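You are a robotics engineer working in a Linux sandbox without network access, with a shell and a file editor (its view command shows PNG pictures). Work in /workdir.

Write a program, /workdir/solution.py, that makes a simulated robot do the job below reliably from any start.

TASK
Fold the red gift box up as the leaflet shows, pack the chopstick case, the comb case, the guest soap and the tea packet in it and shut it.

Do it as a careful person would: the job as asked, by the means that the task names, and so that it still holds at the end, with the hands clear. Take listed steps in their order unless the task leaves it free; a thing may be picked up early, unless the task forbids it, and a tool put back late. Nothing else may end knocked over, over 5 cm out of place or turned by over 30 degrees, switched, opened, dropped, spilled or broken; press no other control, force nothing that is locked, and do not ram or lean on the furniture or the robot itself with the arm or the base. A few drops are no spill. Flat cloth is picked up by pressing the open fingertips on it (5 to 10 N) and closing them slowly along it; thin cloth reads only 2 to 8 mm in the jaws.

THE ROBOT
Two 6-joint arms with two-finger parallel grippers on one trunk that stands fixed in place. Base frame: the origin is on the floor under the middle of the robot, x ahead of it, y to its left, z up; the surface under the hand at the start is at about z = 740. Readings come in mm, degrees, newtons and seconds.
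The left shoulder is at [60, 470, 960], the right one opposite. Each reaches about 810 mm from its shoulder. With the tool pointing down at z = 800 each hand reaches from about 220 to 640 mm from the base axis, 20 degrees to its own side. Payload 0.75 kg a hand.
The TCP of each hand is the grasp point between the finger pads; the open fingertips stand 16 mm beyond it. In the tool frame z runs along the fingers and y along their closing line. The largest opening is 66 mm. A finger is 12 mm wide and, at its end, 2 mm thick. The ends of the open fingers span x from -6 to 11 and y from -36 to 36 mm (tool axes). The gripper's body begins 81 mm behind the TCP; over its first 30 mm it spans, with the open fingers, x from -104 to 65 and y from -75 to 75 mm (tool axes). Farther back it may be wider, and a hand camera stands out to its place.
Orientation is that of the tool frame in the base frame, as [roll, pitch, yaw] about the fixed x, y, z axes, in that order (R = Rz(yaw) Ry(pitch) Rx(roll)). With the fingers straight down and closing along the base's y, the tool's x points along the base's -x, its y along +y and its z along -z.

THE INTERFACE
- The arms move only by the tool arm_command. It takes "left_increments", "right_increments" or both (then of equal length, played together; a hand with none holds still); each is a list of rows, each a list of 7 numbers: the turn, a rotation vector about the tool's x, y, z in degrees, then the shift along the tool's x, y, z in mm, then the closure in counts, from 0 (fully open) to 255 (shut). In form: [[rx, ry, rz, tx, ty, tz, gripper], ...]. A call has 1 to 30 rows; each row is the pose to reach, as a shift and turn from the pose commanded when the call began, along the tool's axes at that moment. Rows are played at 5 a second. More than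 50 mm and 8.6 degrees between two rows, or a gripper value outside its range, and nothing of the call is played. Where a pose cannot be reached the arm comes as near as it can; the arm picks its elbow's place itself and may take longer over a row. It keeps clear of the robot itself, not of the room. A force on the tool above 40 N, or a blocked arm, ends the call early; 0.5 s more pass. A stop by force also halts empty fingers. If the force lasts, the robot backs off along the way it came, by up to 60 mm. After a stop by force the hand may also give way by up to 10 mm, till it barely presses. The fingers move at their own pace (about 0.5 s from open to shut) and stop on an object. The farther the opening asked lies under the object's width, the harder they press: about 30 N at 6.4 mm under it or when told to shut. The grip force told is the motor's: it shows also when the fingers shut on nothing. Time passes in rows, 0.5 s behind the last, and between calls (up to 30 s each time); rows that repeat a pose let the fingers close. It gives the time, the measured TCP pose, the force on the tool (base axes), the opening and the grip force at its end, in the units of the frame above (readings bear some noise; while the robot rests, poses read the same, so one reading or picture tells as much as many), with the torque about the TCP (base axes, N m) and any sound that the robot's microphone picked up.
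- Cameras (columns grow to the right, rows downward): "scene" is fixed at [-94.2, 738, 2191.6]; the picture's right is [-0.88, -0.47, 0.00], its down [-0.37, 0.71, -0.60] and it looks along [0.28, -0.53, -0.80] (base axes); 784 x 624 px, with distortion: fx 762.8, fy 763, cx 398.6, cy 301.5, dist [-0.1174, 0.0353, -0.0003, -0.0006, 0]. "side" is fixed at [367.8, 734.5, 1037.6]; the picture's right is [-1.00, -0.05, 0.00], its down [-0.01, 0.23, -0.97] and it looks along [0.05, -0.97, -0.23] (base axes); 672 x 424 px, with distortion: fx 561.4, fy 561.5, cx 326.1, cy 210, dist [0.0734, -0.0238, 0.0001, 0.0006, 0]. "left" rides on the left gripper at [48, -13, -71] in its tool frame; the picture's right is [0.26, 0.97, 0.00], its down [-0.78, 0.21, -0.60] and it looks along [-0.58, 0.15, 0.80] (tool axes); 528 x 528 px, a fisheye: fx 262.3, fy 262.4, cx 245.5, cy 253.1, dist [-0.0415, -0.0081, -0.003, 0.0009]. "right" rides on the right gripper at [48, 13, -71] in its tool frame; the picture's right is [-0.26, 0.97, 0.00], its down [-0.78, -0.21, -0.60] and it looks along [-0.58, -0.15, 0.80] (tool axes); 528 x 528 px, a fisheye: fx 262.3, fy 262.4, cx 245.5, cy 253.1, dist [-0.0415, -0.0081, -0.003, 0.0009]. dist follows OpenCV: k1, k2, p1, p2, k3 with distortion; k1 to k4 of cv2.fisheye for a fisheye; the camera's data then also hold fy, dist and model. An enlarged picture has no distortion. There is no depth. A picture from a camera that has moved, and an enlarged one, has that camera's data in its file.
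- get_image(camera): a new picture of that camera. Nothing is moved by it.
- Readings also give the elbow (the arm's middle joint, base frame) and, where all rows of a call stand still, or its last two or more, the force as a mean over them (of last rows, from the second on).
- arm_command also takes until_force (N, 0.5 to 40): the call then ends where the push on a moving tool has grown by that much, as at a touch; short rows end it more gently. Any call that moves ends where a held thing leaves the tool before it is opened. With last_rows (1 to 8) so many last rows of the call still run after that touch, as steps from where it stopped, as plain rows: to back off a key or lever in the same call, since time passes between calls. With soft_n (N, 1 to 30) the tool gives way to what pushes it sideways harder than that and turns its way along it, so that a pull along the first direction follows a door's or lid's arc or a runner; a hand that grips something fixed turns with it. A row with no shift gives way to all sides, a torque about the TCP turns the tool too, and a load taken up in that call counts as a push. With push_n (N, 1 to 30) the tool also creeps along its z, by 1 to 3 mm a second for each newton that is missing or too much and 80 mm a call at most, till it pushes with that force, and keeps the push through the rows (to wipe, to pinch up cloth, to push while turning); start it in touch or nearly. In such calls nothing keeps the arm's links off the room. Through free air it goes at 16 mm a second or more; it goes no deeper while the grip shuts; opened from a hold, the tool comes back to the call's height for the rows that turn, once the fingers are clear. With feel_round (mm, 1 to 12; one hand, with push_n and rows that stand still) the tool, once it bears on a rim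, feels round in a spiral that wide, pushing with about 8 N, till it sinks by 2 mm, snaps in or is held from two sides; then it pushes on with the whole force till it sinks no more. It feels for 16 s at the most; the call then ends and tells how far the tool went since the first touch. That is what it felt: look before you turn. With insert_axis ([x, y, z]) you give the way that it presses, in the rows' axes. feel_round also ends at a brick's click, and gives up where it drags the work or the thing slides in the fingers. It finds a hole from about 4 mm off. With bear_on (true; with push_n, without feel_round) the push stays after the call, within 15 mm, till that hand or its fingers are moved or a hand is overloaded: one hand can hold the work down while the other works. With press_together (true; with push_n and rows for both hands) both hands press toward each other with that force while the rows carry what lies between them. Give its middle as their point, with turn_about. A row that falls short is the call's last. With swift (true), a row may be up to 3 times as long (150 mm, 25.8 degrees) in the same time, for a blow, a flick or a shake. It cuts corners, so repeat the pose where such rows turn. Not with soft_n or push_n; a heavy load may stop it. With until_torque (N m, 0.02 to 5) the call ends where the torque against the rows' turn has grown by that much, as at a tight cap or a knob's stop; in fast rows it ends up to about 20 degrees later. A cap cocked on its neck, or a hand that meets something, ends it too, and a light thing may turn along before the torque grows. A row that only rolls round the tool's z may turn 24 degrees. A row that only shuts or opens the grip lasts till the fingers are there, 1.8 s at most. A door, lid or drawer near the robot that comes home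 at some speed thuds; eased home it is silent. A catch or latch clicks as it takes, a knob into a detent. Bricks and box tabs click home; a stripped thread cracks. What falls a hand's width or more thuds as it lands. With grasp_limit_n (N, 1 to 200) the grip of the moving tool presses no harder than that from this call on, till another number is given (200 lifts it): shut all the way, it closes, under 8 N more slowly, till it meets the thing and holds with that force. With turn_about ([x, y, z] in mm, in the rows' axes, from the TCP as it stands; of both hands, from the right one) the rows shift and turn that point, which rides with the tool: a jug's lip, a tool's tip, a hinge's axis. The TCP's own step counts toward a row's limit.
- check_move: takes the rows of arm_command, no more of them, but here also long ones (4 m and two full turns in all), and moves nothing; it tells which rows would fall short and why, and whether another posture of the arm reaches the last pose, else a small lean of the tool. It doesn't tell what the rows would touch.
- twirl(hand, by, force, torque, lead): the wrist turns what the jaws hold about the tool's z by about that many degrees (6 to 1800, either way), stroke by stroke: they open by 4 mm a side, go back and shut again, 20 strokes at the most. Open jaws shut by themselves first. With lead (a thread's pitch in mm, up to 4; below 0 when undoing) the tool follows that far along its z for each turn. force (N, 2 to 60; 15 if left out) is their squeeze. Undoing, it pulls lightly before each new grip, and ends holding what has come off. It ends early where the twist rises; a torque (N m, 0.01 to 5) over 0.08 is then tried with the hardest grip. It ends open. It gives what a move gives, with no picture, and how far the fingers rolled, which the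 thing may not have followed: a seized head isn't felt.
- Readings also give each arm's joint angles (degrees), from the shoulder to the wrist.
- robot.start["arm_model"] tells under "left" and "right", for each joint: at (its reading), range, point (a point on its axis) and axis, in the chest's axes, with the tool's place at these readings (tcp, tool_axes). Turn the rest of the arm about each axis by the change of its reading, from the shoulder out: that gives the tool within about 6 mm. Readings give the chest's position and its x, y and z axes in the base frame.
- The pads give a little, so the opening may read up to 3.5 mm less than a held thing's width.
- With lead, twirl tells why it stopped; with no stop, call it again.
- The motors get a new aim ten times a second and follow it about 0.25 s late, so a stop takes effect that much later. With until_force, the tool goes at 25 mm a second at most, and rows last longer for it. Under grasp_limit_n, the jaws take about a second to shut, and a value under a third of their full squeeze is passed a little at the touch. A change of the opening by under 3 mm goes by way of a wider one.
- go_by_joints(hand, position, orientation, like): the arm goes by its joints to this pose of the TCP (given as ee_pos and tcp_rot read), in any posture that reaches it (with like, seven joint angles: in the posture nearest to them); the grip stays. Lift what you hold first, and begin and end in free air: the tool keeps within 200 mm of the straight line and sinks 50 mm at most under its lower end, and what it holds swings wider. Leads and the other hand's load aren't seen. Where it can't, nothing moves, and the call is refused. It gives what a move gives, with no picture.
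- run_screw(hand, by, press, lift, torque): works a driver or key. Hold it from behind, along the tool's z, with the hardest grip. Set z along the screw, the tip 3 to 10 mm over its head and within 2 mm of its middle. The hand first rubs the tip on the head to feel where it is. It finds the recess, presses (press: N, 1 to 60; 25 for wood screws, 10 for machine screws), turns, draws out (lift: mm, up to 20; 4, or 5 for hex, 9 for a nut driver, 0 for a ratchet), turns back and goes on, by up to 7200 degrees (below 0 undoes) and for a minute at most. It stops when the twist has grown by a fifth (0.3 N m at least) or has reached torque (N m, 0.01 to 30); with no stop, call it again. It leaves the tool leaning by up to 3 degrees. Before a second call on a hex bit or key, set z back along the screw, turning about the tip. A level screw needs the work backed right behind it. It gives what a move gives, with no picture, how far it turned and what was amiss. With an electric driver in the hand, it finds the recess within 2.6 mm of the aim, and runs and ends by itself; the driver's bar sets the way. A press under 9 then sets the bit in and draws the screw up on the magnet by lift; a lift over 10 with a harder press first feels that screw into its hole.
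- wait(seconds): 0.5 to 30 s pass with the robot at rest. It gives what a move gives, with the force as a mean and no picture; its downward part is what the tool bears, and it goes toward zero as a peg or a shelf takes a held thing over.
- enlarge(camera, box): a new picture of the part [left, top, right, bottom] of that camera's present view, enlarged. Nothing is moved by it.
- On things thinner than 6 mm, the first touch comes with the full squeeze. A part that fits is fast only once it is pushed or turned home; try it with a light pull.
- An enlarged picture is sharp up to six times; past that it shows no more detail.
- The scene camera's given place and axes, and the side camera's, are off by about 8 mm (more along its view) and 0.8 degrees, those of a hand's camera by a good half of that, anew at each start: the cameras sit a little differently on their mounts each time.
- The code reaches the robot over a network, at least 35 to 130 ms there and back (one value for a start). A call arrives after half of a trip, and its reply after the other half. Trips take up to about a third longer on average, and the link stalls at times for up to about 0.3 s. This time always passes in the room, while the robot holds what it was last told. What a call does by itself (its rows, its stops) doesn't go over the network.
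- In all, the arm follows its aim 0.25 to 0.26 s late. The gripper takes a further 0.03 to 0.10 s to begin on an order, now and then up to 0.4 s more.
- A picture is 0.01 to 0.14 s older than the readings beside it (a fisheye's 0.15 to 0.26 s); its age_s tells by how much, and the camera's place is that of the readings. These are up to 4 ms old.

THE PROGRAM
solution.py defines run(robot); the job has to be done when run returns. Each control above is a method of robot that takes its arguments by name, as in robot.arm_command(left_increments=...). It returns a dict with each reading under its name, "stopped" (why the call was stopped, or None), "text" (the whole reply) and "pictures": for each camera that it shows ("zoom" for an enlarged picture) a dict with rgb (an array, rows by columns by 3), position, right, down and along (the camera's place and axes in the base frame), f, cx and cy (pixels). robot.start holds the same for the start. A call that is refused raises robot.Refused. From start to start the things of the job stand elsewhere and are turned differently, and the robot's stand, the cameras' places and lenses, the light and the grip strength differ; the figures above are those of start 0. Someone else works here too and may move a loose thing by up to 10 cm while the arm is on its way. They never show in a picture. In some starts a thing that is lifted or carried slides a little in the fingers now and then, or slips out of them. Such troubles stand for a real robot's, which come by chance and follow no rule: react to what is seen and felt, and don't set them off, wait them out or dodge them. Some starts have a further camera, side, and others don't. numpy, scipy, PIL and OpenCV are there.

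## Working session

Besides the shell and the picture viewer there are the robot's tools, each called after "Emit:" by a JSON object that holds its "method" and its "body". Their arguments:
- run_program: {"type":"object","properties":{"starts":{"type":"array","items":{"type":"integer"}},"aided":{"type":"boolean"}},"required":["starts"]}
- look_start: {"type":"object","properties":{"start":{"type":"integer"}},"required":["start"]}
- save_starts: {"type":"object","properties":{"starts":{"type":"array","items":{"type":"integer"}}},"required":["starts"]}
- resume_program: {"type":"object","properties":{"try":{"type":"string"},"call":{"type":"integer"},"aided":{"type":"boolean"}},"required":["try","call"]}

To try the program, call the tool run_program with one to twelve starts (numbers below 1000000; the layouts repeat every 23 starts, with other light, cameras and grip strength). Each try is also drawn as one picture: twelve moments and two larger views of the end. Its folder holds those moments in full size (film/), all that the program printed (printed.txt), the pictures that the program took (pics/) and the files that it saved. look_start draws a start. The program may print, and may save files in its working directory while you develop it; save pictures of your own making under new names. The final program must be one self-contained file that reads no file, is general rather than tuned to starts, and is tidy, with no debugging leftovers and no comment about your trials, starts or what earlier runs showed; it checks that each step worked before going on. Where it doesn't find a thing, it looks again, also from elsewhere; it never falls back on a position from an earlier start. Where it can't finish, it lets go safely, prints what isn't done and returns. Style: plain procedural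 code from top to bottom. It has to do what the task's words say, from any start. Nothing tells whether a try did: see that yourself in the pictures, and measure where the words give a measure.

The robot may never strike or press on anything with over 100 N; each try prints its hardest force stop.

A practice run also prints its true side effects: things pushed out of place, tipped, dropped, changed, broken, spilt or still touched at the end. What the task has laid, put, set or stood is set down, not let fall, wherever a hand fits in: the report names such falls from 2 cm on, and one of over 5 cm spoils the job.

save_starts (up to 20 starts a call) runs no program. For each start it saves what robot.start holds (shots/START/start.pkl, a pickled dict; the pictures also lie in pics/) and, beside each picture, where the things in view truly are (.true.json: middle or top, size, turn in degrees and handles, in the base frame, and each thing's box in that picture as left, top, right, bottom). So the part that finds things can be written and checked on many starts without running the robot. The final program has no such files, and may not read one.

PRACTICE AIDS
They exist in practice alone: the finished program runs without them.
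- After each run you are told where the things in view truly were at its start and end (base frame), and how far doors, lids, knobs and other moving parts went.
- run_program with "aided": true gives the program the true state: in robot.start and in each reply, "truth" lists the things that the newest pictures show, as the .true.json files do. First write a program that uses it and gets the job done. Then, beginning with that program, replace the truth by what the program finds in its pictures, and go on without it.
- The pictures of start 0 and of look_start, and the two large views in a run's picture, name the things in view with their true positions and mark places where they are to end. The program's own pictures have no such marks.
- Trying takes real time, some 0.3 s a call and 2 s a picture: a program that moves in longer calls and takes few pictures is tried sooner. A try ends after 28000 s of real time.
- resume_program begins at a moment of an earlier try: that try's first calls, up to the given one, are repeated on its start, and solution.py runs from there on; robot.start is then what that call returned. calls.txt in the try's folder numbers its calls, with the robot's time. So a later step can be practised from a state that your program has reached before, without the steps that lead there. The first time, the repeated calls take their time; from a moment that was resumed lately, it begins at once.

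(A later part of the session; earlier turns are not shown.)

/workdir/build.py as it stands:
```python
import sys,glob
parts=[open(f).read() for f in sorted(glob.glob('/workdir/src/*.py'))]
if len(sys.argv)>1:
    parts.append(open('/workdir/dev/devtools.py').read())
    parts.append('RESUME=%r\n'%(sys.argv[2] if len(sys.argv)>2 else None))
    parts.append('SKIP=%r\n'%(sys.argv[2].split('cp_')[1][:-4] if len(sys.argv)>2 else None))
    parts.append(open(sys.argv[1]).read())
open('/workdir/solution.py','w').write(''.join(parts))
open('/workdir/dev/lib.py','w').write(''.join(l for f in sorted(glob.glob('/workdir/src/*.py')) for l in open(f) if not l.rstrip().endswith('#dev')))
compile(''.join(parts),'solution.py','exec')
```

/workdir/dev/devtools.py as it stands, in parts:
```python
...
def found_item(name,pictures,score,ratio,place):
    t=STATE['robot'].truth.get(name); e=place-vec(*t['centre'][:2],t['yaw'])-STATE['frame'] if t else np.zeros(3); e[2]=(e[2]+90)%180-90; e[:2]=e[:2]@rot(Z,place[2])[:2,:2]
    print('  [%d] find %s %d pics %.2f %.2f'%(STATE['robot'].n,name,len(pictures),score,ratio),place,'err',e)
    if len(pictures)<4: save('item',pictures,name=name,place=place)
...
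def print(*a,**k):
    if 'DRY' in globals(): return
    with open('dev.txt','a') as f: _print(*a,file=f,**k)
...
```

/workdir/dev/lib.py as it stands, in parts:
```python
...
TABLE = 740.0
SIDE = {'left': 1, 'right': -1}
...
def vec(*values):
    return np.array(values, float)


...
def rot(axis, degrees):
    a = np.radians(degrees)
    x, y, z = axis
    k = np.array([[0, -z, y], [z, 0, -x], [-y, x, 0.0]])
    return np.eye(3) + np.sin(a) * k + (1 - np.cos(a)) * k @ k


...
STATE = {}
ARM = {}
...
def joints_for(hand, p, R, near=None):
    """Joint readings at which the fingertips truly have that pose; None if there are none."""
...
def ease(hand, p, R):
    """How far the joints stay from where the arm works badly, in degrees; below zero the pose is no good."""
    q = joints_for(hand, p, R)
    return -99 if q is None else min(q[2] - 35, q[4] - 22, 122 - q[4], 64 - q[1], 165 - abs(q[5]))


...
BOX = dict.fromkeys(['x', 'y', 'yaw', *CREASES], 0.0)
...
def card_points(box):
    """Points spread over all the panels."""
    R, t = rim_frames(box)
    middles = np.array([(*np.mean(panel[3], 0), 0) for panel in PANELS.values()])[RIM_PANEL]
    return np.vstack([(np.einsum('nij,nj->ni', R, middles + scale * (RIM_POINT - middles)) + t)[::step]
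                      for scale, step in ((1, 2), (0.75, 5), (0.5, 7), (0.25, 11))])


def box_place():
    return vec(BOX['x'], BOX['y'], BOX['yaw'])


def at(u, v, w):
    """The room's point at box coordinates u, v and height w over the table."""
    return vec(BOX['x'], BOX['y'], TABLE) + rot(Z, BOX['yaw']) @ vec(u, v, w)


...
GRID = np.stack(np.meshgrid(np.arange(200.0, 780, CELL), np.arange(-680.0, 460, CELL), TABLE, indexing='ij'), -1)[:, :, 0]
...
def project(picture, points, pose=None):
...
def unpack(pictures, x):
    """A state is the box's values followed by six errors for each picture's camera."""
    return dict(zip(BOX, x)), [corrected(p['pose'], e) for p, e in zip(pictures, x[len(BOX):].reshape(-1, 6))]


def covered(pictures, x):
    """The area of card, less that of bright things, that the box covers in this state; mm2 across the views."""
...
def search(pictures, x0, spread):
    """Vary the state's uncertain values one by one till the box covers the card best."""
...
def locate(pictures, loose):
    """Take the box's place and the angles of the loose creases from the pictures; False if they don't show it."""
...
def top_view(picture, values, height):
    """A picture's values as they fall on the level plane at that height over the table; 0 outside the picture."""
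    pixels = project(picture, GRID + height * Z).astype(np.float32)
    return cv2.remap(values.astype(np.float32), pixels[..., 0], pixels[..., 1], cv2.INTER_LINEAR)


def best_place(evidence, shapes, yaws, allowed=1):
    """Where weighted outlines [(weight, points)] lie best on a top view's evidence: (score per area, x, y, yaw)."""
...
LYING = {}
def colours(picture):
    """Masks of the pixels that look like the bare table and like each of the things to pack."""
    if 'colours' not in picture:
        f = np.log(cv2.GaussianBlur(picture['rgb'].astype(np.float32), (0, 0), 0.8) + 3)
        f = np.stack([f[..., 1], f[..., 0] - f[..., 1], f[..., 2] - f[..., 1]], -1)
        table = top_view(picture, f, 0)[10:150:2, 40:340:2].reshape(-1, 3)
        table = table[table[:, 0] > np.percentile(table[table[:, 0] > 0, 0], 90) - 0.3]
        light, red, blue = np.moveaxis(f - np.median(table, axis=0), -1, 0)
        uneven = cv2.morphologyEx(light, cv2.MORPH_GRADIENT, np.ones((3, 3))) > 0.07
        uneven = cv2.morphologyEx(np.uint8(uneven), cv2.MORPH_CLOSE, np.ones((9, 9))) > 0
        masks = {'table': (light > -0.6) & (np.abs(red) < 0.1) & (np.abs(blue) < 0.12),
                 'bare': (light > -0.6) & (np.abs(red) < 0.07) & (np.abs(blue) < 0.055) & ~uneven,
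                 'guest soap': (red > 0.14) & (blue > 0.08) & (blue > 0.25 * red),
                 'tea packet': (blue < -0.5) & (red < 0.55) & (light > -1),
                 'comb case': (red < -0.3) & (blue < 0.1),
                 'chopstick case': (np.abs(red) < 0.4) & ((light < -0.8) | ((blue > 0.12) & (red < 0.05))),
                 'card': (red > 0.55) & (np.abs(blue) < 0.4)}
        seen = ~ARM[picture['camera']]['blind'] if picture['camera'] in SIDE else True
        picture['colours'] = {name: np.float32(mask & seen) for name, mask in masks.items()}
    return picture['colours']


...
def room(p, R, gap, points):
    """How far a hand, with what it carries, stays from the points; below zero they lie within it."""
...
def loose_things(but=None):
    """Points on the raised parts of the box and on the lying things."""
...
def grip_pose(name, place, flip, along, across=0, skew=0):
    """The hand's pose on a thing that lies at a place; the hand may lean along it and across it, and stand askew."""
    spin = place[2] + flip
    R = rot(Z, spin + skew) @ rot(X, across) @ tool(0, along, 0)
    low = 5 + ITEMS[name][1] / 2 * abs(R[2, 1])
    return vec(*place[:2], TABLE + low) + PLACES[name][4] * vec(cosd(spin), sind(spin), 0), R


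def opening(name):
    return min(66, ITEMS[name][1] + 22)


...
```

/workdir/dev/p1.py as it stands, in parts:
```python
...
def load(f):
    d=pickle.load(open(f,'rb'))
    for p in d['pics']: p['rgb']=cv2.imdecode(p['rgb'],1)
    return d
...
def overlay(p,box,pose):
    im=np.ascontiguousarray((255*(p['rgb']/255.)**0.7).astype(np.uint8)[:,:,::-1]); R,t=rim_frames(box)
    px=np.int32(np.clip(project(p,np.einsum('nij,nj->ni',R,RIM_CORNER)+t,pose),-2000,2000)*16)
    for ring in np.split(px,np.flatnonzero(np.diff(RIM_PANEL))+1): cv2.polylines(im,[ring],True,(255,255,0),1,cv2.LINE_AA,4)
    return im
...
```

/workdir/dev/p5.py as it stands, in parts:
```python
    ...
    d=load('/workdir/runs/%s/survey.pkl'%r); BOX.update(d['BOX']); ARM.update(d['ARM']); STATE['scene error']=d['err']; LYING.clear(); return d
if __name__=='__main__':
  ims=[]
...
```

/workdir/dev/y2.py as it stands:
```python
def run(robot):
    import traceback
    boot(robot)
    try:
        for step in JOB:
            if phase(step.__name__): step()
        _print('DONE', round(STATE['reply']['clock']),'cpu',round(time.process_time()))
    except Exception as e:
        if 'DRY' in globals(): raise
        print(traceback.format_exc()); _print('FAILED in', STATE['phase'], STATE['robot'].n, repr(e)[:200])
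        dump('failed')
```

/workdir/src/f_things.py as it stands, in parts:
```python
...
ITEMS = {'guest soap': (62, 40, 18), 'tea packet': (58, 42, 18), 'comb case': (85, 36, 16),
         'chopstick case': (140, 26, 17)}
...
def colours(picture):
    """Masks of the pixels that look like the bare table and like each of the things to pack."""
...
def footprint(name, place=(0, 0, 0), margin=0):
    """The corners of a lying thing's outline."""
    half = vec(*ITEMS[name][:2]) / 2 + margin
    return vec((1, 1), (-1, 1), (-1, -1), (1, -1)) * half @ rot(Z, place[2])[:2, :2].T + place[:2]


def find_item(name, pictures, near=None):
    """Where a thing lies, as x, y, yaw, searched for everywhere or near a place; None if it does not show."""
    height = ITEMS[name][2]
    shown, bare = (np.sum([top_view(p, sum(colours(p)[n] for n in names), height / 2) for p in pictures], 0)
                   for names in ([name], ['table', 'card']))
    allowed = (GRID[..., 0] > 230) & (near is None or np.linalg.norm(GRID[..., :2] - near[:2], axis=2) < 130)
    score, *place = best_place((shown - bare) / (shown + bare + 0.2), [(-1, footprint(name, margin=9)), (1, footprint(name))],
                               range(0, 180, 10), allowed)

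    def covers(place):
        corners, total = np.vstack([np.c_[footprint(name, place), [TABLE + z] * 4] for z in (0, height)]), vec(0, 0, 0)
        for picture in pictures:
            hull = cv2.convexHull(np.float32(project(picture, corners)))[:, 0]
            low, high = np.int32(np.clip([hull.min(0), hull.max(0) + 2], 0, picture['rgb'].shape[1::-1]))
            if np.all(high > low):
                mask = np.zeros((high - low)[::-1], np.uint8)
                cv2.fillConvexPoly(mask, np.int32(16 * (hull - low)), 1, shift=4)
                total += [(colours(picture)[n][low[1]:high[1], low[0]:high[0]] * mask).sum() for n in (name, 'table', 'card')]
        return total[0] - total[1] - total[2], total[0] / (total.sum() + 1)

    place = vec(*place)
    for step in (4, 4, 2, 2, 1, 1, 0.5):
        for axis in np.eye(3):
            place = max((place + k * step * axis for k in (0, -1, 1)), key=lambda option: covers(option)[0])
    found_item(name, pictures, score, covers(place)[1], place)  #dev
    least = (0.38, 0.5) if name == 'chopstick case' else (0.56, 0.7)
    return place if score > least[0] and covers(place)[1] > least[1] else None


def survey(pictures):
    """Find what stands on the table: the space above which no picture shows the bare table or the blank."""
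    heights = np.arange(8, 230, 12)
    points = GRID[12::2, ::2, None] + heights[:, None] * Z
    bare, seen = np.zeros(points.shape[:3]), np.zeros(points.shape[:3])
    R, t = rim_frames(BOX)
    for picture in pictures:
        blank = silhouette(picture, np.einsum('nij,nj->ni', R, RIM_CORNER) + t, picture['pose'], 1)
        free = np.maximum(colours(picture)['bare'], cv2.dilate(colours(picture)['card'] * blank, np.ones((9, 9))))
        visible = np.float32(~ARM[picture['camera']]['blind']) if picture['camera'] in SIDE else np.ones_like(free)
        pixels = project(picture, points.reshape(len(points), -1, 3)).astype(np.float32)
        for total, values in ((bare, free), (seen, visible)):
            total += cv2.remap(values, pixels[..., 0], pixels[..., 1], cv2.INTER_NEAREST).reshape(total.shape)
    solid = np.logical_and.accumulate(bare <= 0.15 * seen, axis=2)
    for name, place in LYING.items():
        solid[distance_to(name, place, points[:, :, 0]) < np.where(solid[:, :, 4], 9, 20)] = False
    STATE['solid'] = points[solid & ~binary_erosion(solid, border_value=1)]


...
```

```bash
cd /workdir; cp -r src /tmp/src_061; python3 - <<'E'
import re
p='src/f_things.py'; s=open(p).read()
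old=s[s.index('def find_item'):s.index('def survey')]
new='''def cover(name, pictures, place):
    """How many pixels of a thing's colour, and how many of the table's or the card's, it would cover at a place."""
    corners = np.vstack([np.c_[footprint(name, place), [TABLE + z] * 4] for z in (0, ITEMS[name][2])])
    total = np.zeros(3)
    for picture in pictures:
        hull = cv2.convexHull(np.float32(project(picture, corners)))[:, 0]
        low, high = np.int32(np.clip([hull.min(0), hull.max(0) + 2], 0, picture['rgb'].shape[1::-1]))
        if np.all(high > low):
            mask = np.zeros((high - low)[::-1], np.uint8)
            cv2.fillConvexPoly(mask, np.int32(16 * (hull - low)), 1, shift=4)
            total += [(colours(picture)[n][low[1]:high[1], low[0]:high[0]] * mask).sum() for n in (name, 'table', 'card')]
    return total


def find_item(name, pictures, near=None, strict=True):
    """Where a thing lies, as x, y, yaw, searched for everywhere or near a place; None if it does not show."""
    shown, bare = (np.sum([top_view(p, sum(colours(p)[n] for n in names), ITEMS[name][2] / 2) for p in pictures], 0)
                   for names in ([name], ['table', 'card']))
    allowed = (GRID[..., 0] > 230) & (near is None or np.linalg.norm(GRID[..., :2] - near[:2], axis=2) < 150)
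    score, *place = best_place((shown - bare) / (shown + bare + 0.2), [(-1, footprint(name, margin=9)), (1, footprint(name))],
                               range(0, 180, 10), allowed)
    place = vec(*place)
    for step in (4, 4, 2, 2, 1, 1, 0.5):
        for axis in np.eye(3):
            place = max((place + k * step * axis for k in (0, -1, 1)), key=lambda option: cover(name, pictures, option) @ (1, -1, -1))
    pixels = cover(name, pictures, place)
    found_item(name, pictures, score, pixels[0] / (pixels.sum() + 1), place)  #dev
    least = 0.3 if not strict else 0.38 if name == 'chopstick case' else 0.56
    return place if score > least and pixels[0] > pixels[1:].sum() else None


'''
open(p,'w').write(s.replace(old,new))
E
python3 build.py dev/y2.py; cat > dev/q3.py <<'E'
import sys; sys.path.insert(0,'/workdir/dev'); from p1 import *
base=lib.colours
def variant(k,thr):
    def col(p):
        if 'v' not in p:
            m=dict(base(p)); light=np.log(cv2.GaussianBlur(p['rgb'][...,1].astype(np.float32),(0,0),0.8)+3)
            if k:
                un=cv2.morphologyEx(light, cv2.MORPH_GRADIENT, np.ones((3, 3))) > thr
                cl=cv2.morphologyEx(np.uint8(un), cv2.MORPH_CLOSE, np.ones((k,k))) > 0
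                m['table']=m['table']*~cv2.erode(np.uint8(cl),np.ones((5,5))).astype(bool)
            p['v']=m
        return p['v']
    return col
D=[]
for f in sorted(glob.glob('runs/06[01]_*/item_*.pkl')):
    d=load(f)
    if len(d['pics'])==1 and d['name'] in d['truth'] and not(f[5:16]=='061_start80' and d['n']==524): d['f']=f; D.append(d)
print(len(D))
for k,thr in ((0,0),(9,.07),(15,.07),(25,.07),(41,.07),(25,.15),(41,.15)):
    lib.colours=variant(k,thr); E={}
    for d in D:
        bl=pickle.load(open(d['f'].rsplit('/',1)[0]+'/blind.pkl','rb'))
        for h in SIDE: ARM[h]=dict(blind=bl[h])
        p=dict(d['pics'][0]); t=d['truth'][d['name']]; T=vec(*t['centre'][:2],t['yaw'])+d['frame']
        pl=lib.find_item(d['name'],[p],T,False)
        if pl is None: E.setdefault(d['name'],[]).append([np.nan]*4); continue
        e=pl-T; e[2]=(e[2]+90)%180-90; e[:2]=e[:2]@rot(Z,pl[2])[:2,:2]; c=lib.cover(d['name'],[p],pl)
        E.setdefault(d['name'],[]).append([*e,100*c[0]/c.sum()])
    print(k,thr,' | '.join('%s none %d rms %s max %s r>%.0f'%(n[:4],np.isnan(np.array(e)[:,0]).sum(),np.sqrt(np.nanmean(np.array(e)[:,:3]**2,0)),np.nanmax(np.abs(np.array(e)[:,:2]),0),np.nanmin(np.array(e)[:,3])) for n,e in sorted(E.items())))
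E
python3 dev/q3.py
```

```text
78
0 0 chop none 0 rms [9.1 2.8 0.8] max [29.8  7.4] r>59 | comb none 0 rms [3.8 2.4 1.1] max [5.9 3.7] r>80 | gues none 0 rms [2.7 2.9 0.8] max [6.3 6.6] r>89 | tea  none 0 rms [4.3 2.1 0.9] max [6.5 5.8] r>86
9 0.07 chop none 0 rms [3.7 2.7 0.5] max [8.2 7.3] r>84 | comb none 0 rms [4.2 2.4 1.1] max [6.4 3.8] r>99 | gues none 0 rms [2.8 2.9 0.7] max [6.7 6.6] r>93 | tea  none 0 rms [4.3 2.2 3. ] max [6.5 5.9] r>98
15 0.07 chop none 0 rms [3.9 2.7 0.5] max [10.3  7.3] r>85 | comb none 0 rms [4.3 2.3 1.3] max [6.2 3.7] r>99 | gues none 0 rms [2.8 2.9 0.7] max [6.7 6.6] r>93 | tea  none 0 rms [4.3 2.3 2.6] max [6.5 5.9] r>99
25 0.07 chop none 0 rms [3.3 2.7 0.6] max [8.3 7.3] r>96 | comb none 0 rms [4.1 2.4 1.4] max [6.2 4.4] r>99 | gues none 0 rms [2.8 3.  0.8] max [6.7 7.1] r>93 | tea  none 0 rms [4.2 2.3 3.1] max [6.5 5.9] r>99
41 0.07 chop none 0 rms [4.  2.7 0.6] max [8.2 7.3] r>96 | comb none 0 rms [4.  2.5 1.5] max [6.2 4.5] r>99 | gues none 0 rms [2.9 2.9 0.9] max [6.7 6.6] r>94 | tea  none 0 rms [3.9 2.3 3.5] max [6.1 6. ] r>99
25 0.15 chop none 0 rms [3.3 2.7 0.5] max [7.4 7.3] r>78 | comb none 0 rms [3.8 2.4 0.9] max [5.9 3.9] r>98 | gues none 0 rms [2.7 2.9 0.8] max [6.3 6.6] r>89 | tea  none 0 rms [4.3 2.2 0.7] max [6.6 5.8] r>97
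41 0.15 chop none 0 rms [3.6 2.7 0.5] max [7.8 7.3] r>91 | comb none 0 rms [3.8 2.4 0.9] max [5.9 3.8] r>98 | gues none 0 rms [2.6 2.8 1. ] max [6.3 6.6] r>89 | tea  none 0 rms [4.3 2.2 0.7] max [6.6 5.8] r>97
```

```bash
cd /workdir; python3 - <<'E'
p='src/f_things.py'; s=open(p).read()
old=s[s.index("        uneven = cv2.morphologyEx(light"):s.index("                 'guest soap': (red")]
new='''        slope = cv2.morphologyEx(light, cv2.MORPH_GRADIENT, np.ones((3, 3)))
        uneven, rimmed = (cv2.morphologyEx(np.uint8(slope > least), cv2.MORPH_CLOSE, np.ones((size, size)))
                          for least, size in ((0.07, 9), (0.15, 25 if picture['camera'] in SIDE else 1)))
        may_be_glare = cv2.erode(rimmed, np.ones((5, 5))) > 0
        masks = {'table': (light > -0.6) & (np.abs(red) < 0.1) & (np.abs(blue) < 0.12) & ~may_be_glare,
                 'bare': (light > -0.6) & (np.abs(red) < 0.07) & (np.abs(blue) < 0.055) & (uneven == 0),
'''
open(p,'w').write(s.replace(old,new))
E
python3 build.py dev/y2.py; cat > dev/q4.py <<'E'
import sys; sys.path.insert(0,'/workdir/dev'); from p1 import *
import re
src=open('/workdir/dev/lib.py').read()
fi=src[src.index('def find_item'):src.index('def survey')].replace("    least =","    LAST[:]=[score,pixels[0]/(pixels.sum()+1),place]\n    least =")
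lib.LAST=[]; exec(fi,lib.__dict__)
def setup(f):
    bl=pickle.load(open(f.rsplit('/',1)[0]+'/blind.pkl','rb'))
    for h in SIDE: ARM[h]=dict(blind=bl[h])
def err(pl,T):
    e=pl-T; e[2]=(e[2]+90)%180-90; e[:2]=e[:2]@rot(Z,pl[2])[:2,:2]; return e
if __name__=='__main__':
  for f in sorted(glob.glob('runs/06[01]_*/survey_*.pkl')):
    d=load(f); setup(f); out=[]
    for name in ITEMS:
        t=d['truth'][name]; T=vec(*t['centre'][:2],t['yaw'])+d['frame']
        pl=lib.find_item(name,[d['pics'][k] for k in (0, 9, 10, 11, 20, 21, 22)])
        out.append('%s %.2f %.2f %s%s'%(name[:4],*lib.LAST[:2],np.round(err(lib.LAST[2],T)).astype(int),'' if pl is not None else ' NONE'))
    print(f[5:16],' | '.join(out))
E
python3 dev/q4.py
```

```text
061_start69 gues 0.72 0.95 [ 2 -2  0] | tea  0.70 0.99 [5 1 1] | comb 0.72 0.97 [-5 -1 -1] | chop 0.57 0.80 [-1  0 -1]
061_start70 gues 0.75 0.98 [3 0 0] | tea  0.66 0.99 [ 3  1 -1] | comb 0.72 0.94 [ 3 -1  1] | chop 0.74 0.88 [0 0 0]
061_start71 gues 0.72 0.94 [2 2 0] | tea  0.74 0.99 [-5 -4  0] | comb 0.68 0.96 [-3 -6 -1] | chop 0.61 0.95 [-1  3 -1]
061_start72 gues 0.77 0.93 [-2 -4 -2] | tea  0.70 0.96 [-3 -4 -1] | comb 0.69 0.94 [-2 -4 -2] | chop 0.67 0.91 [-3 -1  0]
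061_start73 gues 0.62 0.94 [ 3 -4  1] | tea  0.76 0.98 [ 2 -3  1] | comb 0.73 0.98 [ 0 -1  1] | chop 0.71 0.95 [-1 -1  2]
061_start74 gues 0.76 0.96 [ 6 -4  0] | tea  0.71 0.99 [ 5 -1  1] | comb 0.73 0.98 [-1 -2  0] | chop 0.73 0.91 [ 6 -2 -1]
061_start75 gues 0.73 0.95 [-6 -5  2] | tea  0.73 0.98 [ 0 -4  1] | comb 0.79 0.94 [-3  1 -1] | chop 0.70 0.83 [-1 -5  0]
061_start76 gues 0.64 0.95 [-2  1  2] | tea  0.73 0.97 [ 1 -2  1] | comb 0.64 0.98 [-1  0  0] | chop 0.69 0.93 [-3  1  0]
061_start77 gues 0.80 0.94 [-1 -2 -3] | tea  0.67 0.99 [6 1 0] | comb 0.83 0.95 [ 0 -4 -2] | chop 0.53 0.78 [-3 -2  0]
061_start78 gues 0.75 0.94 [ 1 -1  2] | tea  0.71 0.99 [ 2 -6  1] | comb 0.70 0.98 [ 4 -3  0] | chop 0.45 0.91 [3 0 1]
061_start80 gues 0.76 0.92 [-2 -3  0] | tea  0.70 0.97 [ 0 -2  1] | comb 0.76 0.97 [0 1 0] | chop 0.67 0.92 [-4 -2 -1]
```

```bash
cd /workdir; cat > dev/q5.py <<'E'
import sys; sys.path.insert(0,'/workdir/dev'); from q4 import *
from multiprocessing import Pool
def one(f):
    d=load(f); setup(f); out=[]
    if d['label']!='look': return out
    for name,old in d['LYING'].items():
        t=d['truth'][name]; T=vec(*t['centre'][:2],t['yaw'])+d['frame']; t0=time.process_time()
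        pl=lib.find_item(name,d['pics'],old); sc,ra,P=lib.LAST
        c=lib.cover(name,d['pics'],old); cn=lib.cover(name,d['pics'],P)
        out.append((f[5:16],d['n'],d['pics'][1]['camera'],name,pl is not None,np.linalg.norm((P-old)[:2]),np.linalg.norm((T-old)[:2]),np.linalg.norm((P-T)[:2]),sc,c,cn,old,time.process_time()-t0))
    return out
with Pool(4) as p: R=sum(p.map(one,sorted(glob.glob('runs/061_*/dump_*.pkl'))),[])
print(len(R),np.mean([r[-1] for r in R]))
for n in ITEMS: print(n,np.mean([r[4] for r in R if r[3]==n and (r[2]=='left')==(r[11][1]>-60)]))
for r in R:
    if (r[4] and r[5]>15) or r[6]>20: print(*r[:5],'moved est %.0f true %.0f err %.0f score %.2f'%r[5:9],r[9].astype(int),r[10].astype(int))
E
nproc; python3 dev/q5.py
```

```text
2multiprocessing.pool.RemoteTraceback: 
"""
Traceback (most recent call last):
  File "/workdir/dev/q5.py", line 4, in one
    d=load(f); setup(f); out=[]
               ~~~~~^^^
  File "/workdir/dev/q4.py", line 7, in setup
    bl=pickle.load(open(f.rsplit('/',1)[0]+'/blind.pkl','rb'))
                   ~~~~^^^^^^^^^^^^^^^^^^^^^^^^^^^^^^^^^^^^^^
FileNotFoundError: [Errno 2] No such file or directory: 'runs/061_start79/blind.pkl'
"""

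The above exception was the direct cause of the following exception:

Traceback (most recent call last):
  File "/workdir/dev/q5.py", line 12, in <module>
    with Pool(4) as p: R=sum(p.map(one,sorted(glob.glob('runs/061_*/dump_*.pkl'))),[])
                             ~~~~~^^^^^^^^^^^^^^^^^^^^^^^^^^^^^^^^^^^^^^^^^^^^^^^^
FileNotFoundError: [Errno 2] No such file or directory: 'runs/061_start79/blind.pkl'
```

```bash
cd /workdir; sed -i "s/d=load(f); setup(f); out=\[\]/d=load(f); out=[]/; s/    if d\['label'\]!='look': return out/    if d['label']!='look': return out\n    setup(f)/; s/Pool(4)/Pool(2)/" dev/q5.py; python3 dev/q5.py 2>&1 | tail -60
```

```text
712 0.08787455271488763
guest soap 0.8852459016393442
tea packet 0.7757009345794392
comb case 0.35964912280701755
chopstick case 0.9705882352941176
061_start69 277 left chopstick case True moved est 17 true 7 err 16 score 0.43 [5038  511    0] [5807  338    0]
061_start69 287 left chopstick case True moved est 15 true 7 err 15 score 0.43 [5026  498    0] [5843  483    0]
061_start69 314 left chopstick case True moved est 15 true 7 err 15 score 0.42 [5026  385    0] [5830  422    0]
061_start69 339 left chopstick case True moved est 18 true 7 err 17 score 0.41 [4925  493    0] [5833  419    0]
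061_start71 166 right chopstick case True moved est 154 true 3 err 154 score 0.41 [3556  338    0] [6391    0   28]
061_start71 316 left chopstick case True moved est 54 true 54 err 4 score 0.45 [ 565 5132    0] [1954   68    0]
061_start71 359 right chopstick case False moved est 53 true 54 err 16 score 0.23 [ 430 3688    0] [328  69   0]
061_start71 365 right chopstick case True moved est 53 true 54 err 1 score 0.42 [2406 4837    0] [6461  539    0]
061_start71 375 right chopstick case True moved est 53 true 54 err 2 score 0.42 [2420 4813    0] [6477  579    0]
061_start71 386 right chopstick case True moved est 53 true 54 err 1 score 0.42 [2408 4768    0] [6399  601    0]
061_start78 225 right tea packet True moved est 68 true 64 err 8 score 0.56 [ 156 1873  847] [2308  203  522]
061_start78 238 right tea packet False moved est 67 true 64 err 7 score 0.51 [  96 1489 1224] [2048  133  951]
061_start78 250 left tea packet False moved est 160 true 64 err 100 score 0.23 [  87  812 1553] [  0 140   0]
061_start78 260 left tea packet False moved est 156 true 64 err 95 score 0.22 [   0  152 2387] [ 0 68 33]
061_start78 268 left tea packet False moved est 71 true 64 err 23 score 0.26 [  97  852 1506] [1078 1020  308]
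061_start78 279 left tea packet False moved est 69 true 64 err 15 score 0.22 [  93  827 1538] [1029  666  870]
061_start78 287 left tea packet False moved est 71 true 64 err 16 score 0.21 [  88  780 1579] [965 702 915]
061_start78 312 left tea packet False moved est 155 true 64 err 95 score 0.20 [  81  747 1620] [ 0 65  0]
061_start80 121 right chopstick case True moved est 146 true 20 err 161 score 0.38 [5164  757    0] [5855    4  424]
061_start80 134 right chopstick case False moved est 28 true 20 err 7 score 0.31 [4928  720    0] [6265    0    0]
061_start80 147 right chopstick case False moved est 30 true 20 err 10 score 0.32 [5278  791    0] [6702   12    0]
061_start80 154 right chopstick case False moved est 30 true 20 err 10 score 0.32 [5120  770    0] [6547    0    0]
061_start80 179 right chopstick case False moved est 30 true 20 err 10 score 0.32 [4999  721    0] [6400   13    0]
061_start80 229 right chopstick case False moved est 16 true 20 err 5 score 0.32 [4972  729    0] [5857   61    0]
061_start80 242 right chopstick case False moved est 16 true 20 err 5 score 0.31 [4146  606    0] [4917   65    0]
061_start80 255 right chopstick case False moved est 16 true 20 err 5 score 0.31 [4128  607    0] [4915   59    0]
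061_start80 267 left chopstick case True moved est 22 true 20 err 1 score 0.47 [4806 1118    0] [5881  106    0]
061_start80 277 left chopstick case True moved est 21 true 20 err 1 score 0.46 [4881 1153    0] [5997  124    0]
061_start80 285 left chopstick case True moved est 22 true 20 err 1 score 0.46 [4829 1131    0] [6040  201    0]
061_start80 296 left chopstick case True moved est 22 true 20 err 1 score 0.47 [5177 1212    0] [6379  179    0]
061_start80 304 left chopstick case True moved est 21 true 20 err 1 score 0.47 [5130 1163    0] [6320  164    0]
061_start80 329 left chopstick case True moved est 21 true 20 err 1 score 0.48 [5183 1170    0] [6309  109    0]
061_start80 370 right chopstick case False moved est 16 true 20 err 5 score 0.24 [4515  652    0] [5382  112    0]
061_start80 376 right chopstick case True moved est 21 true 20 err 1 score 0.38 [6156 1109    0] [7038  114    0]
061_start80 386 right chopstick case False moved est 24 true 20 err 4 score 0.38 [6225 1127    0] [7135  118    0]
061_start80 397 right chopstick case True moved est 26 true 20 err 6 score 0.38 [6208 1103    0] [7105  103    0]
061_start80 442 left chopstick case True moved est 12 true 20 err 8 score 0.41 [8459  400    0] [8451  228    0]
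061_start80 452 right chopstick case False moved est 12 true 20 err 9 score 0.33 [8689    0    0] [8708    0    0]
061_start80 470 left chopstick case True moved est 24 true 20 err 3 score 0.49 [8249 2029    0] [9647  205    0]
061_start80 488 right chopstick case True moved est 18 true 20 err 2 score 0.39 [6863 1350    0] [7975   29    0]
061_start80 507 right chopstick case True moved est 19 true 20 err 1 score 0.39 [6865 1356    0] [7984   30    0]
```

```bash
cd /workdir; cat > dev/q6.py <<'E'
import sys; sys.path.insert(0,'/workdir/dev'); from p1 import *
c=pickle.load(open('runs/061_start73/cp_clear_the_way.pkl','rb')); ARM.update(c['ARM']); BOX.update(c['BOX']); LYING.update(c['LYING']); STATE.update(c['STATE'])
name='guest soap'; print(LYING, box_place(), c['truth'][name])
grips = sorted(itertools.product((0, 180), range(0, 57, 8), (0, -6, 6, -12, 12,-18,18), (0, -12, 12, -24, 24)), key=lambda grip: grip[1] + 2.5 * abs(grip[2]) + 1.5 * abs(grip[3]))
out=[]
for hand in SIDE:
  for g in grips:
    p,R=grip_pose(name,LYING[name],*g); e=ease(hand,p,R)
    if e>-12: out.append((min(e+2,room(p,R,opening(name),STATE['solid'])+6,room(p,R,opening(name),loose_things(name))),hand,g,round(e),round(ease(hand,p+100*Z,R)),round(room(p,R,opening(name),STATE['solid'])),joints_for(hand,p,R)))
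for o in sorted(out,key=lambda o:-o[0])[:14]: print(*o)
S=STATE['solid']; im=np.full((1140,580,3),255,np.uint8)
for p in S[np.argsort(S[:,2])]: cv2.circle(im,(int(p[0]-200),int(460-p[1])),3,(int(255-(p[2]-740)),0,int(p[2]-740)),-1)
for n,pl in LYING.items(): f=footprint(n,pl); cv2.polylines(im,[np.int32(np.c_[f[:,0]-200,460-f[:,1]])],True,(0,160,0),2)
for p in card_points(BOX): cv2.circle(im,(int(p[0]-200),int(460-p[1])),1,(0,0,255),-1)
sc=cv2.imread('runs/061_start73/pics/004_zoom.png'); im=cv2.resize(im[:800],(457,630)); cv2.imwrite('pics/v.png',np.hstack([im,sc]))
E
python3 dev/q6.py
```

```text
{'guest soap': array([614.5,  79.5,  40. ]), 'tea packet': array([ 476. , -407.5,   12.5]), 'comb case': array([ 298., -532.,   36.]), 'chopstick case': array([262.5, 215. ,  92.5])} [ 377.4 -108.4   26.9] {'name': 'guest soap', 'centre': [612.0, 84.0, 750.0], 'size': [62.0, 40.0, 18.0], 'yaw': -140.0, 'tilt': 2, 'foot_top_z': [740.0, 760.0], 'n': 89}
5.245052468689217 left (180, 32, 18, -24) 3 13 40 [-41.9  60.8  55.1  32.3  37.4  90.7]
4.928447779885602 left (180, 40, 18, -24) 3 13 40 [-44.3  61.1  58.1  50.2  36.7  73. ]
4.037632697571979 left (180, 24, 18, -24) 2 11 40 [-39.4  62.   49.7  16.1  42.3 106.4]
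3.299471356487416 left (180, 48, 18, -24) 1 13 40 [-46.6  62.7  59.2  66.   39.6  57.4]
1.7621705492003201 left (180, 40, 12, -24) 0 10 40 [-45.1  64.2  51.   45.9  44.5  81.4]
1.4180585087371895 left (180, 32, 12, -24) -1 8 40 [-42.9  64.6  46.6  31.1  47.   95.5]
0.8232306897085806 left (180, 16, 18, -24) -1 1 35 [-37.   65.2  41.1   3.8  51.  117.9]
0.737511629504354 left (180, 24, 18, -12) -1 5 40 [-41.4  65.3  43.   22.8  49.8  90.3]
0.6298347259646278 left (180, 48, 12, -24) -1 10 40 [-47.3  65.4  53.   60.2  45.5  67.8]
0.6049840402252897 left (180, 32, 18, -12) -1 8 40 [-44.   65.4  45.5  35.8  48.7  78.5]
0.477733185430111 left (180, 56, 18, -24) -2 11 40 [-48.6  65.5  58.2  77.8  45.   46.1]
-0.8593673319797546 left (180, 24, 12, -24) -3 0 40 [-40.5  66.9  39.1  18.1  53.2 107.8]
-0.8993670961302911 left (180, 16, 18, -12) -3 -3 40 [-38.7  66.9  37.6  10.5  54.3 101.3]
-0.9977714887131697 left (180, 40, 18, -12) -3 7 40 [-46.5  67.   45.7  47.9  50.5  67.6]
```

```bash
cd /workdir; for r in 70 72 74 76 80; do grep -E "look" runs/061_start$r/dev.txt | tail -2 | cut -c1-150; done; cat > dev/q7.py <<'E'
import sys; sys.path.insert(0,'/workdir/dev'); from p1 import *
fs=[f for f in sorted(glob.glob('runs/061_start74/dump_*.pkl'))]; ds=[d for d in map(load,fs[-4:]) if d['label']=='look'][-2:]
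ims=[]
for d in ds:
    box,poses=unpack(d['pics'],d['x']); row=[]
    for p,pose in zip(d['pics'],poses):
        BOX.update(box); c=np.int32(project(p,at(0,0,30),pose)); o=overlay(p,box,pose); r=np.ascontiguousarray((255*(p['rgb']/255.)**0.7).astype(np.uint8)[:,:,::-1])
        h=170 if p['camera']=='scene' else 90
        row+=[cv2.resize(i[max(0,c[1]-h):c[1]+h,max(0,c[0]-h):c[0]+h],(400,400)) for i in (r,o)]
    ims.append(np.hstack(row))
cv2.imwrite('pics/v.png',np.vstack(ims))
E
python3 dev/q7.py
```

```text
[628 1169s] look right n819/977 [341.3 -28.7   0.4] err [ 3.   0.1 -0.6] back 87/86 lid 90/96 tuck 75/83
[633 1196s] look left n899/1049 [341.2 -28.8   0.4] err [ 3.   0.  -0.6] back 87/? lid 91/? Lbackear 83/90
[644 1153s] look right n791/997 [344.5 -21.8  -0.1] err [ 2.6 -2.6  0.1] back 88/87 lid 88/95 tuck 77/84 Linner 96/88
[649 1180s] look left n773/992 [344.6 -21.8  -0.1] err [ 2.7 -2.6  0. ] back 88/? lid 88/?
[630 1139s] look right n792/911 [335.1 -30.8  -0.1] err [ 5.6 -0.3 -0.2] back 88/88 lid 80/94
[635 1166s] look left n785/934 [335.1 -30.8  -0.1] err [ 5.6 -0.3 -0.1] back 88/? lid 81/?
[630 1140s] look right n778/990 [327.2 -33.6   0.8] err [1.8 0.8 0.6] back 91/91 lid 83/91 tuck 82/89
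[635 1167s] look left n805/1031 [327.2 -33.6   0.8] err [1.8 0.7 0.6] back 92/? lid 83/?
[662 1208s] look right n791/981 [341.1 -29.5   1.5] err [ 3.3  0.  -0.4] back 86/86 lid 89/96 Linner 96/89
[667 1235s] look left n673/865 [341.2 -29.4   1.4] err [ 3.4  0.1 -0.5] back 86/? lid 89/? Lbackear 81/90
```

View /workdir/pics/v.png

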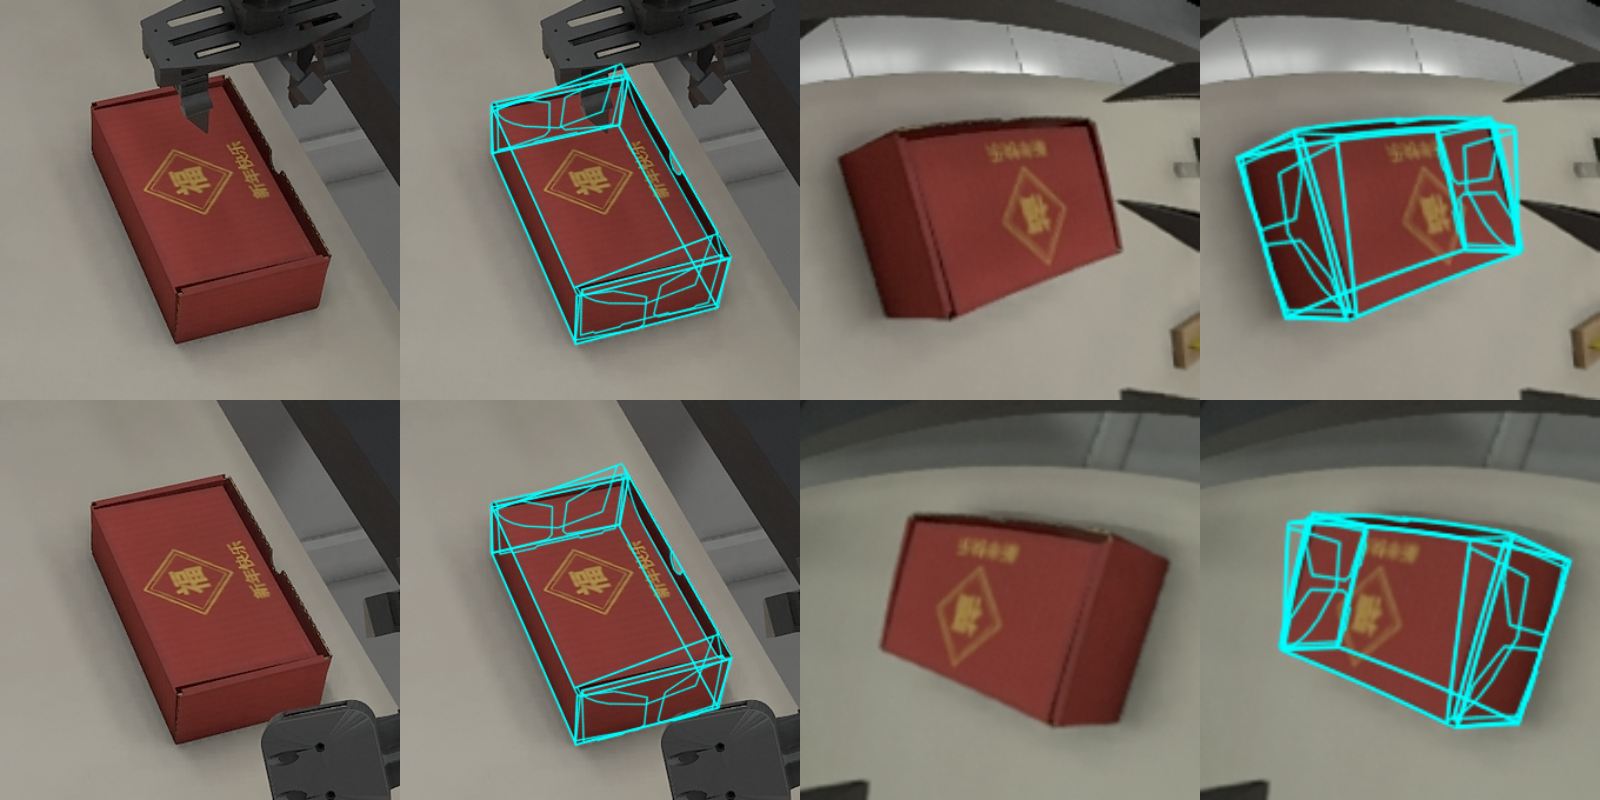

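```bash
cd /workdir; cat > dev/q8.py <<'E'
import sys; sys.path.insert(0,'/workdir/dev'); from p1 import *
for r in (70,72,74,76,80):
  fs=sorted(glob.glob('runs/061_start%d/dump_*.pkl'%r)); ds=[d for d in map(load,fs[-4:]) if d['label']=='look'][-2:]
  T=ds[0]['truth']; print(r,{k:T[k]['now'] for k in ('front','back','lid','tuck')},dict(zip(BOX,ds[0]['before']))['front'],dict(zip(BOX,ds[0]['before']))['lid'])
  for loose in (('back','lid'),('front','back','lid')):
    BOX.update(zip(BOX,ds[0]['before'])); out=[]
    for d in ds:
        locate(d['pics'],loose); out.append(vec(BOX['front'],BOX['back'],BOX['lid']))
    print('   ',*out)
  BOX.update(zip(BOX,ds[0]['x']))
  for d in ds:
    print('   cov',[round(covered(d['pics'],np.r_[list(dict(zip(BOX,d['x']),lid=l).values()),d['x'][len(BOX):]])) for l in (65,70,75,80,85,90,95)])
E
python3 dev/q8.py
```

```text
70 {'front': 85.4, 'back': 86.3, 'lid': 95.9, 'tuck': 83.1} 86.24165039294152 94.89686879565093
    [86.2 86.5 89.9] [86.2 86.5 91.2]
    [86.2 86.5 89.9] [87.  86.5 91.2]
   cov [41876, 42549, 43547, 44483, 45596, 46416, 46462]
   cov [43855, 44830, 45701, 46652, 47676, 48470, 48551]
72 {'front': 84.7, 'back': 87.3, 'lid': 94.8, 'tuck': 84.3} 85.99600370218434 95.32954302646166
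    [86.  88.  88.2] [86.  87.6 88.3]
    [85.2 88.  88.2] [85.3 87.5 88.4]
   cov [39233, 40819, 42467, 44271, 45299, 45744, 45743]
   cov [30000, 31228, 32667, 34065, 35122, 35530, 35530]
74 {'front': 86.1, 'back': 87.7, 'lid': 94.4, 'tuck': 84.7} 86.45013438190904 94.56610663468301
    [86.5 88.1 80.4] [86.5 88.2 80.6]
    [86.6 88.1 80.4] [86.6 88.3 80.6]
   cov [42768, 44209, 45321, 46394, 46879, 47114, 47114]
   cov [42768, 44314, 45578, 46859, 47586, 47828, 47828]
76 {'front': 84.8, 'back': 91.3, 'lid': 90.8, 'tuck': 88.7} 85.1498670397914 93.83492934973313
    [85.1 91.3 82.8] [85.1 91.8 82.9]
    [85.5 91.3 82.8] [85.5 91.8 82.8]
   cov [41463, 42635, 44012, 45587, 46464, 46503, 46503]
   cov [40578, 41800, 43263, 45098, 46053, 46099, 46099]
80 {'front': 85.2, 'back': 85.9, 'lid': 96.2, 'tuck': 82.7} 85.42827677144884 95.62226498940589
    [85.4 86.3 89.4] [85.4 85.7 89.7]
    [85.6 86.2 89.5] [86.1 85.7 89.7]
   cov [39860, 41105, 42650, 44355, 45445, 46205, 46231]
   cov [28790, 30047, 31276, 32748, 34050, 35063, 35107]
```

```bash
cd /workdir; python3 - <<'E'
import glob,re,collections
S=collections.OrderedDict()
for r in sorted(glob.glob('runs/061_*')):
    ph=''
    for l in open(r+'/dev.txt'):
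        if l.startswith('CHECKPOINT'): ph=l.split()[1]
        m=re.search(r' back (-?\d+)/(-?\d+|\?) lid (-?\d+)/(-?\d+|\?)',l)
        if ' look ' in l and m and m[4]!='?' and m[2]!='?': S.setdefault(ph,[]).append('%s/%s:%s/%s'%m.groups())
for k,v in S.items(): print(k,' '.join(v[:16]))
E
```

```text
raise_back 85/85:1/1 86/86:1/1 85/85:1/1 83/85:6/1 77/85:14/2 86/86:1/1 86/85:1/1 86/86:1/1 85/85:1/1
raise_front 85/85:1/1 85/85:2/1 85/85:2/1 81/85:7/1 85/85:2/2 86/85:1/1 85/85:1/1 85/85:2/1 86/85:0/1
fold_left_ears 85/85:2/1 78/78:1/1 85/85:1/1 85/85:1/1 85/85:1/1 85/85:2/1 78/78:1/1 86/86:1/1 86/86:1/1 86/86:1/1 85/85:2/1 77/78:1/1 85/85:1/1 85/85:1/1 85/85:1/1 81/85:7/1
fold_right_ears 86/86:1/1 86/86:0/1 86/85:0/1 86/85:0/1 85/86:1/1 85/86:1/1 86/86:1/1 86/86:1/1 86/85:1/1 86/85:1/1 86/85:1/1 86/85:0/1 81/85:6/1 84/85:2/1 84/85:1/1 84/85:1/1
bring_near 85/86:1/1 85/86:1/0 86/85:-0/1 87/86:1/2 80/85:6/1 86/85:-0/1 83/85:4/0
crease 31/30:-0/0 28/28:-0/0 29/29:0/0 31/30:0/0 29/29:0/0 29/29:-0/-0 30/29:-1/0 30/30:0/0
fold_tuck 85/86:1/0 85/86:2/1 85/85:1/0 85/85:2/1 86/86:1/1 86/86:1/2 85/85:0/1 85/85:1/1 85/85:1/0 85/85:2/1
fold_left_wing 86/86:-2/-1 86/85:-1/-1 87/86:-0/0 86/85:-2/-1 85/85:-1/-1
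fold_right_wing 85/86:-1/-1 86/86:-2/-1 86/85:-1/-1 86/85:-2/-1 86/86:0/0 86/86:0/1 85/85:-1/-1 87/87:-2/-1 85/85:-0/-1 85/85:-1/-1
close_box 87/86:90/96 88/87:88/95 88/88:80/94 91/91:83/91 86/86:89/96
```

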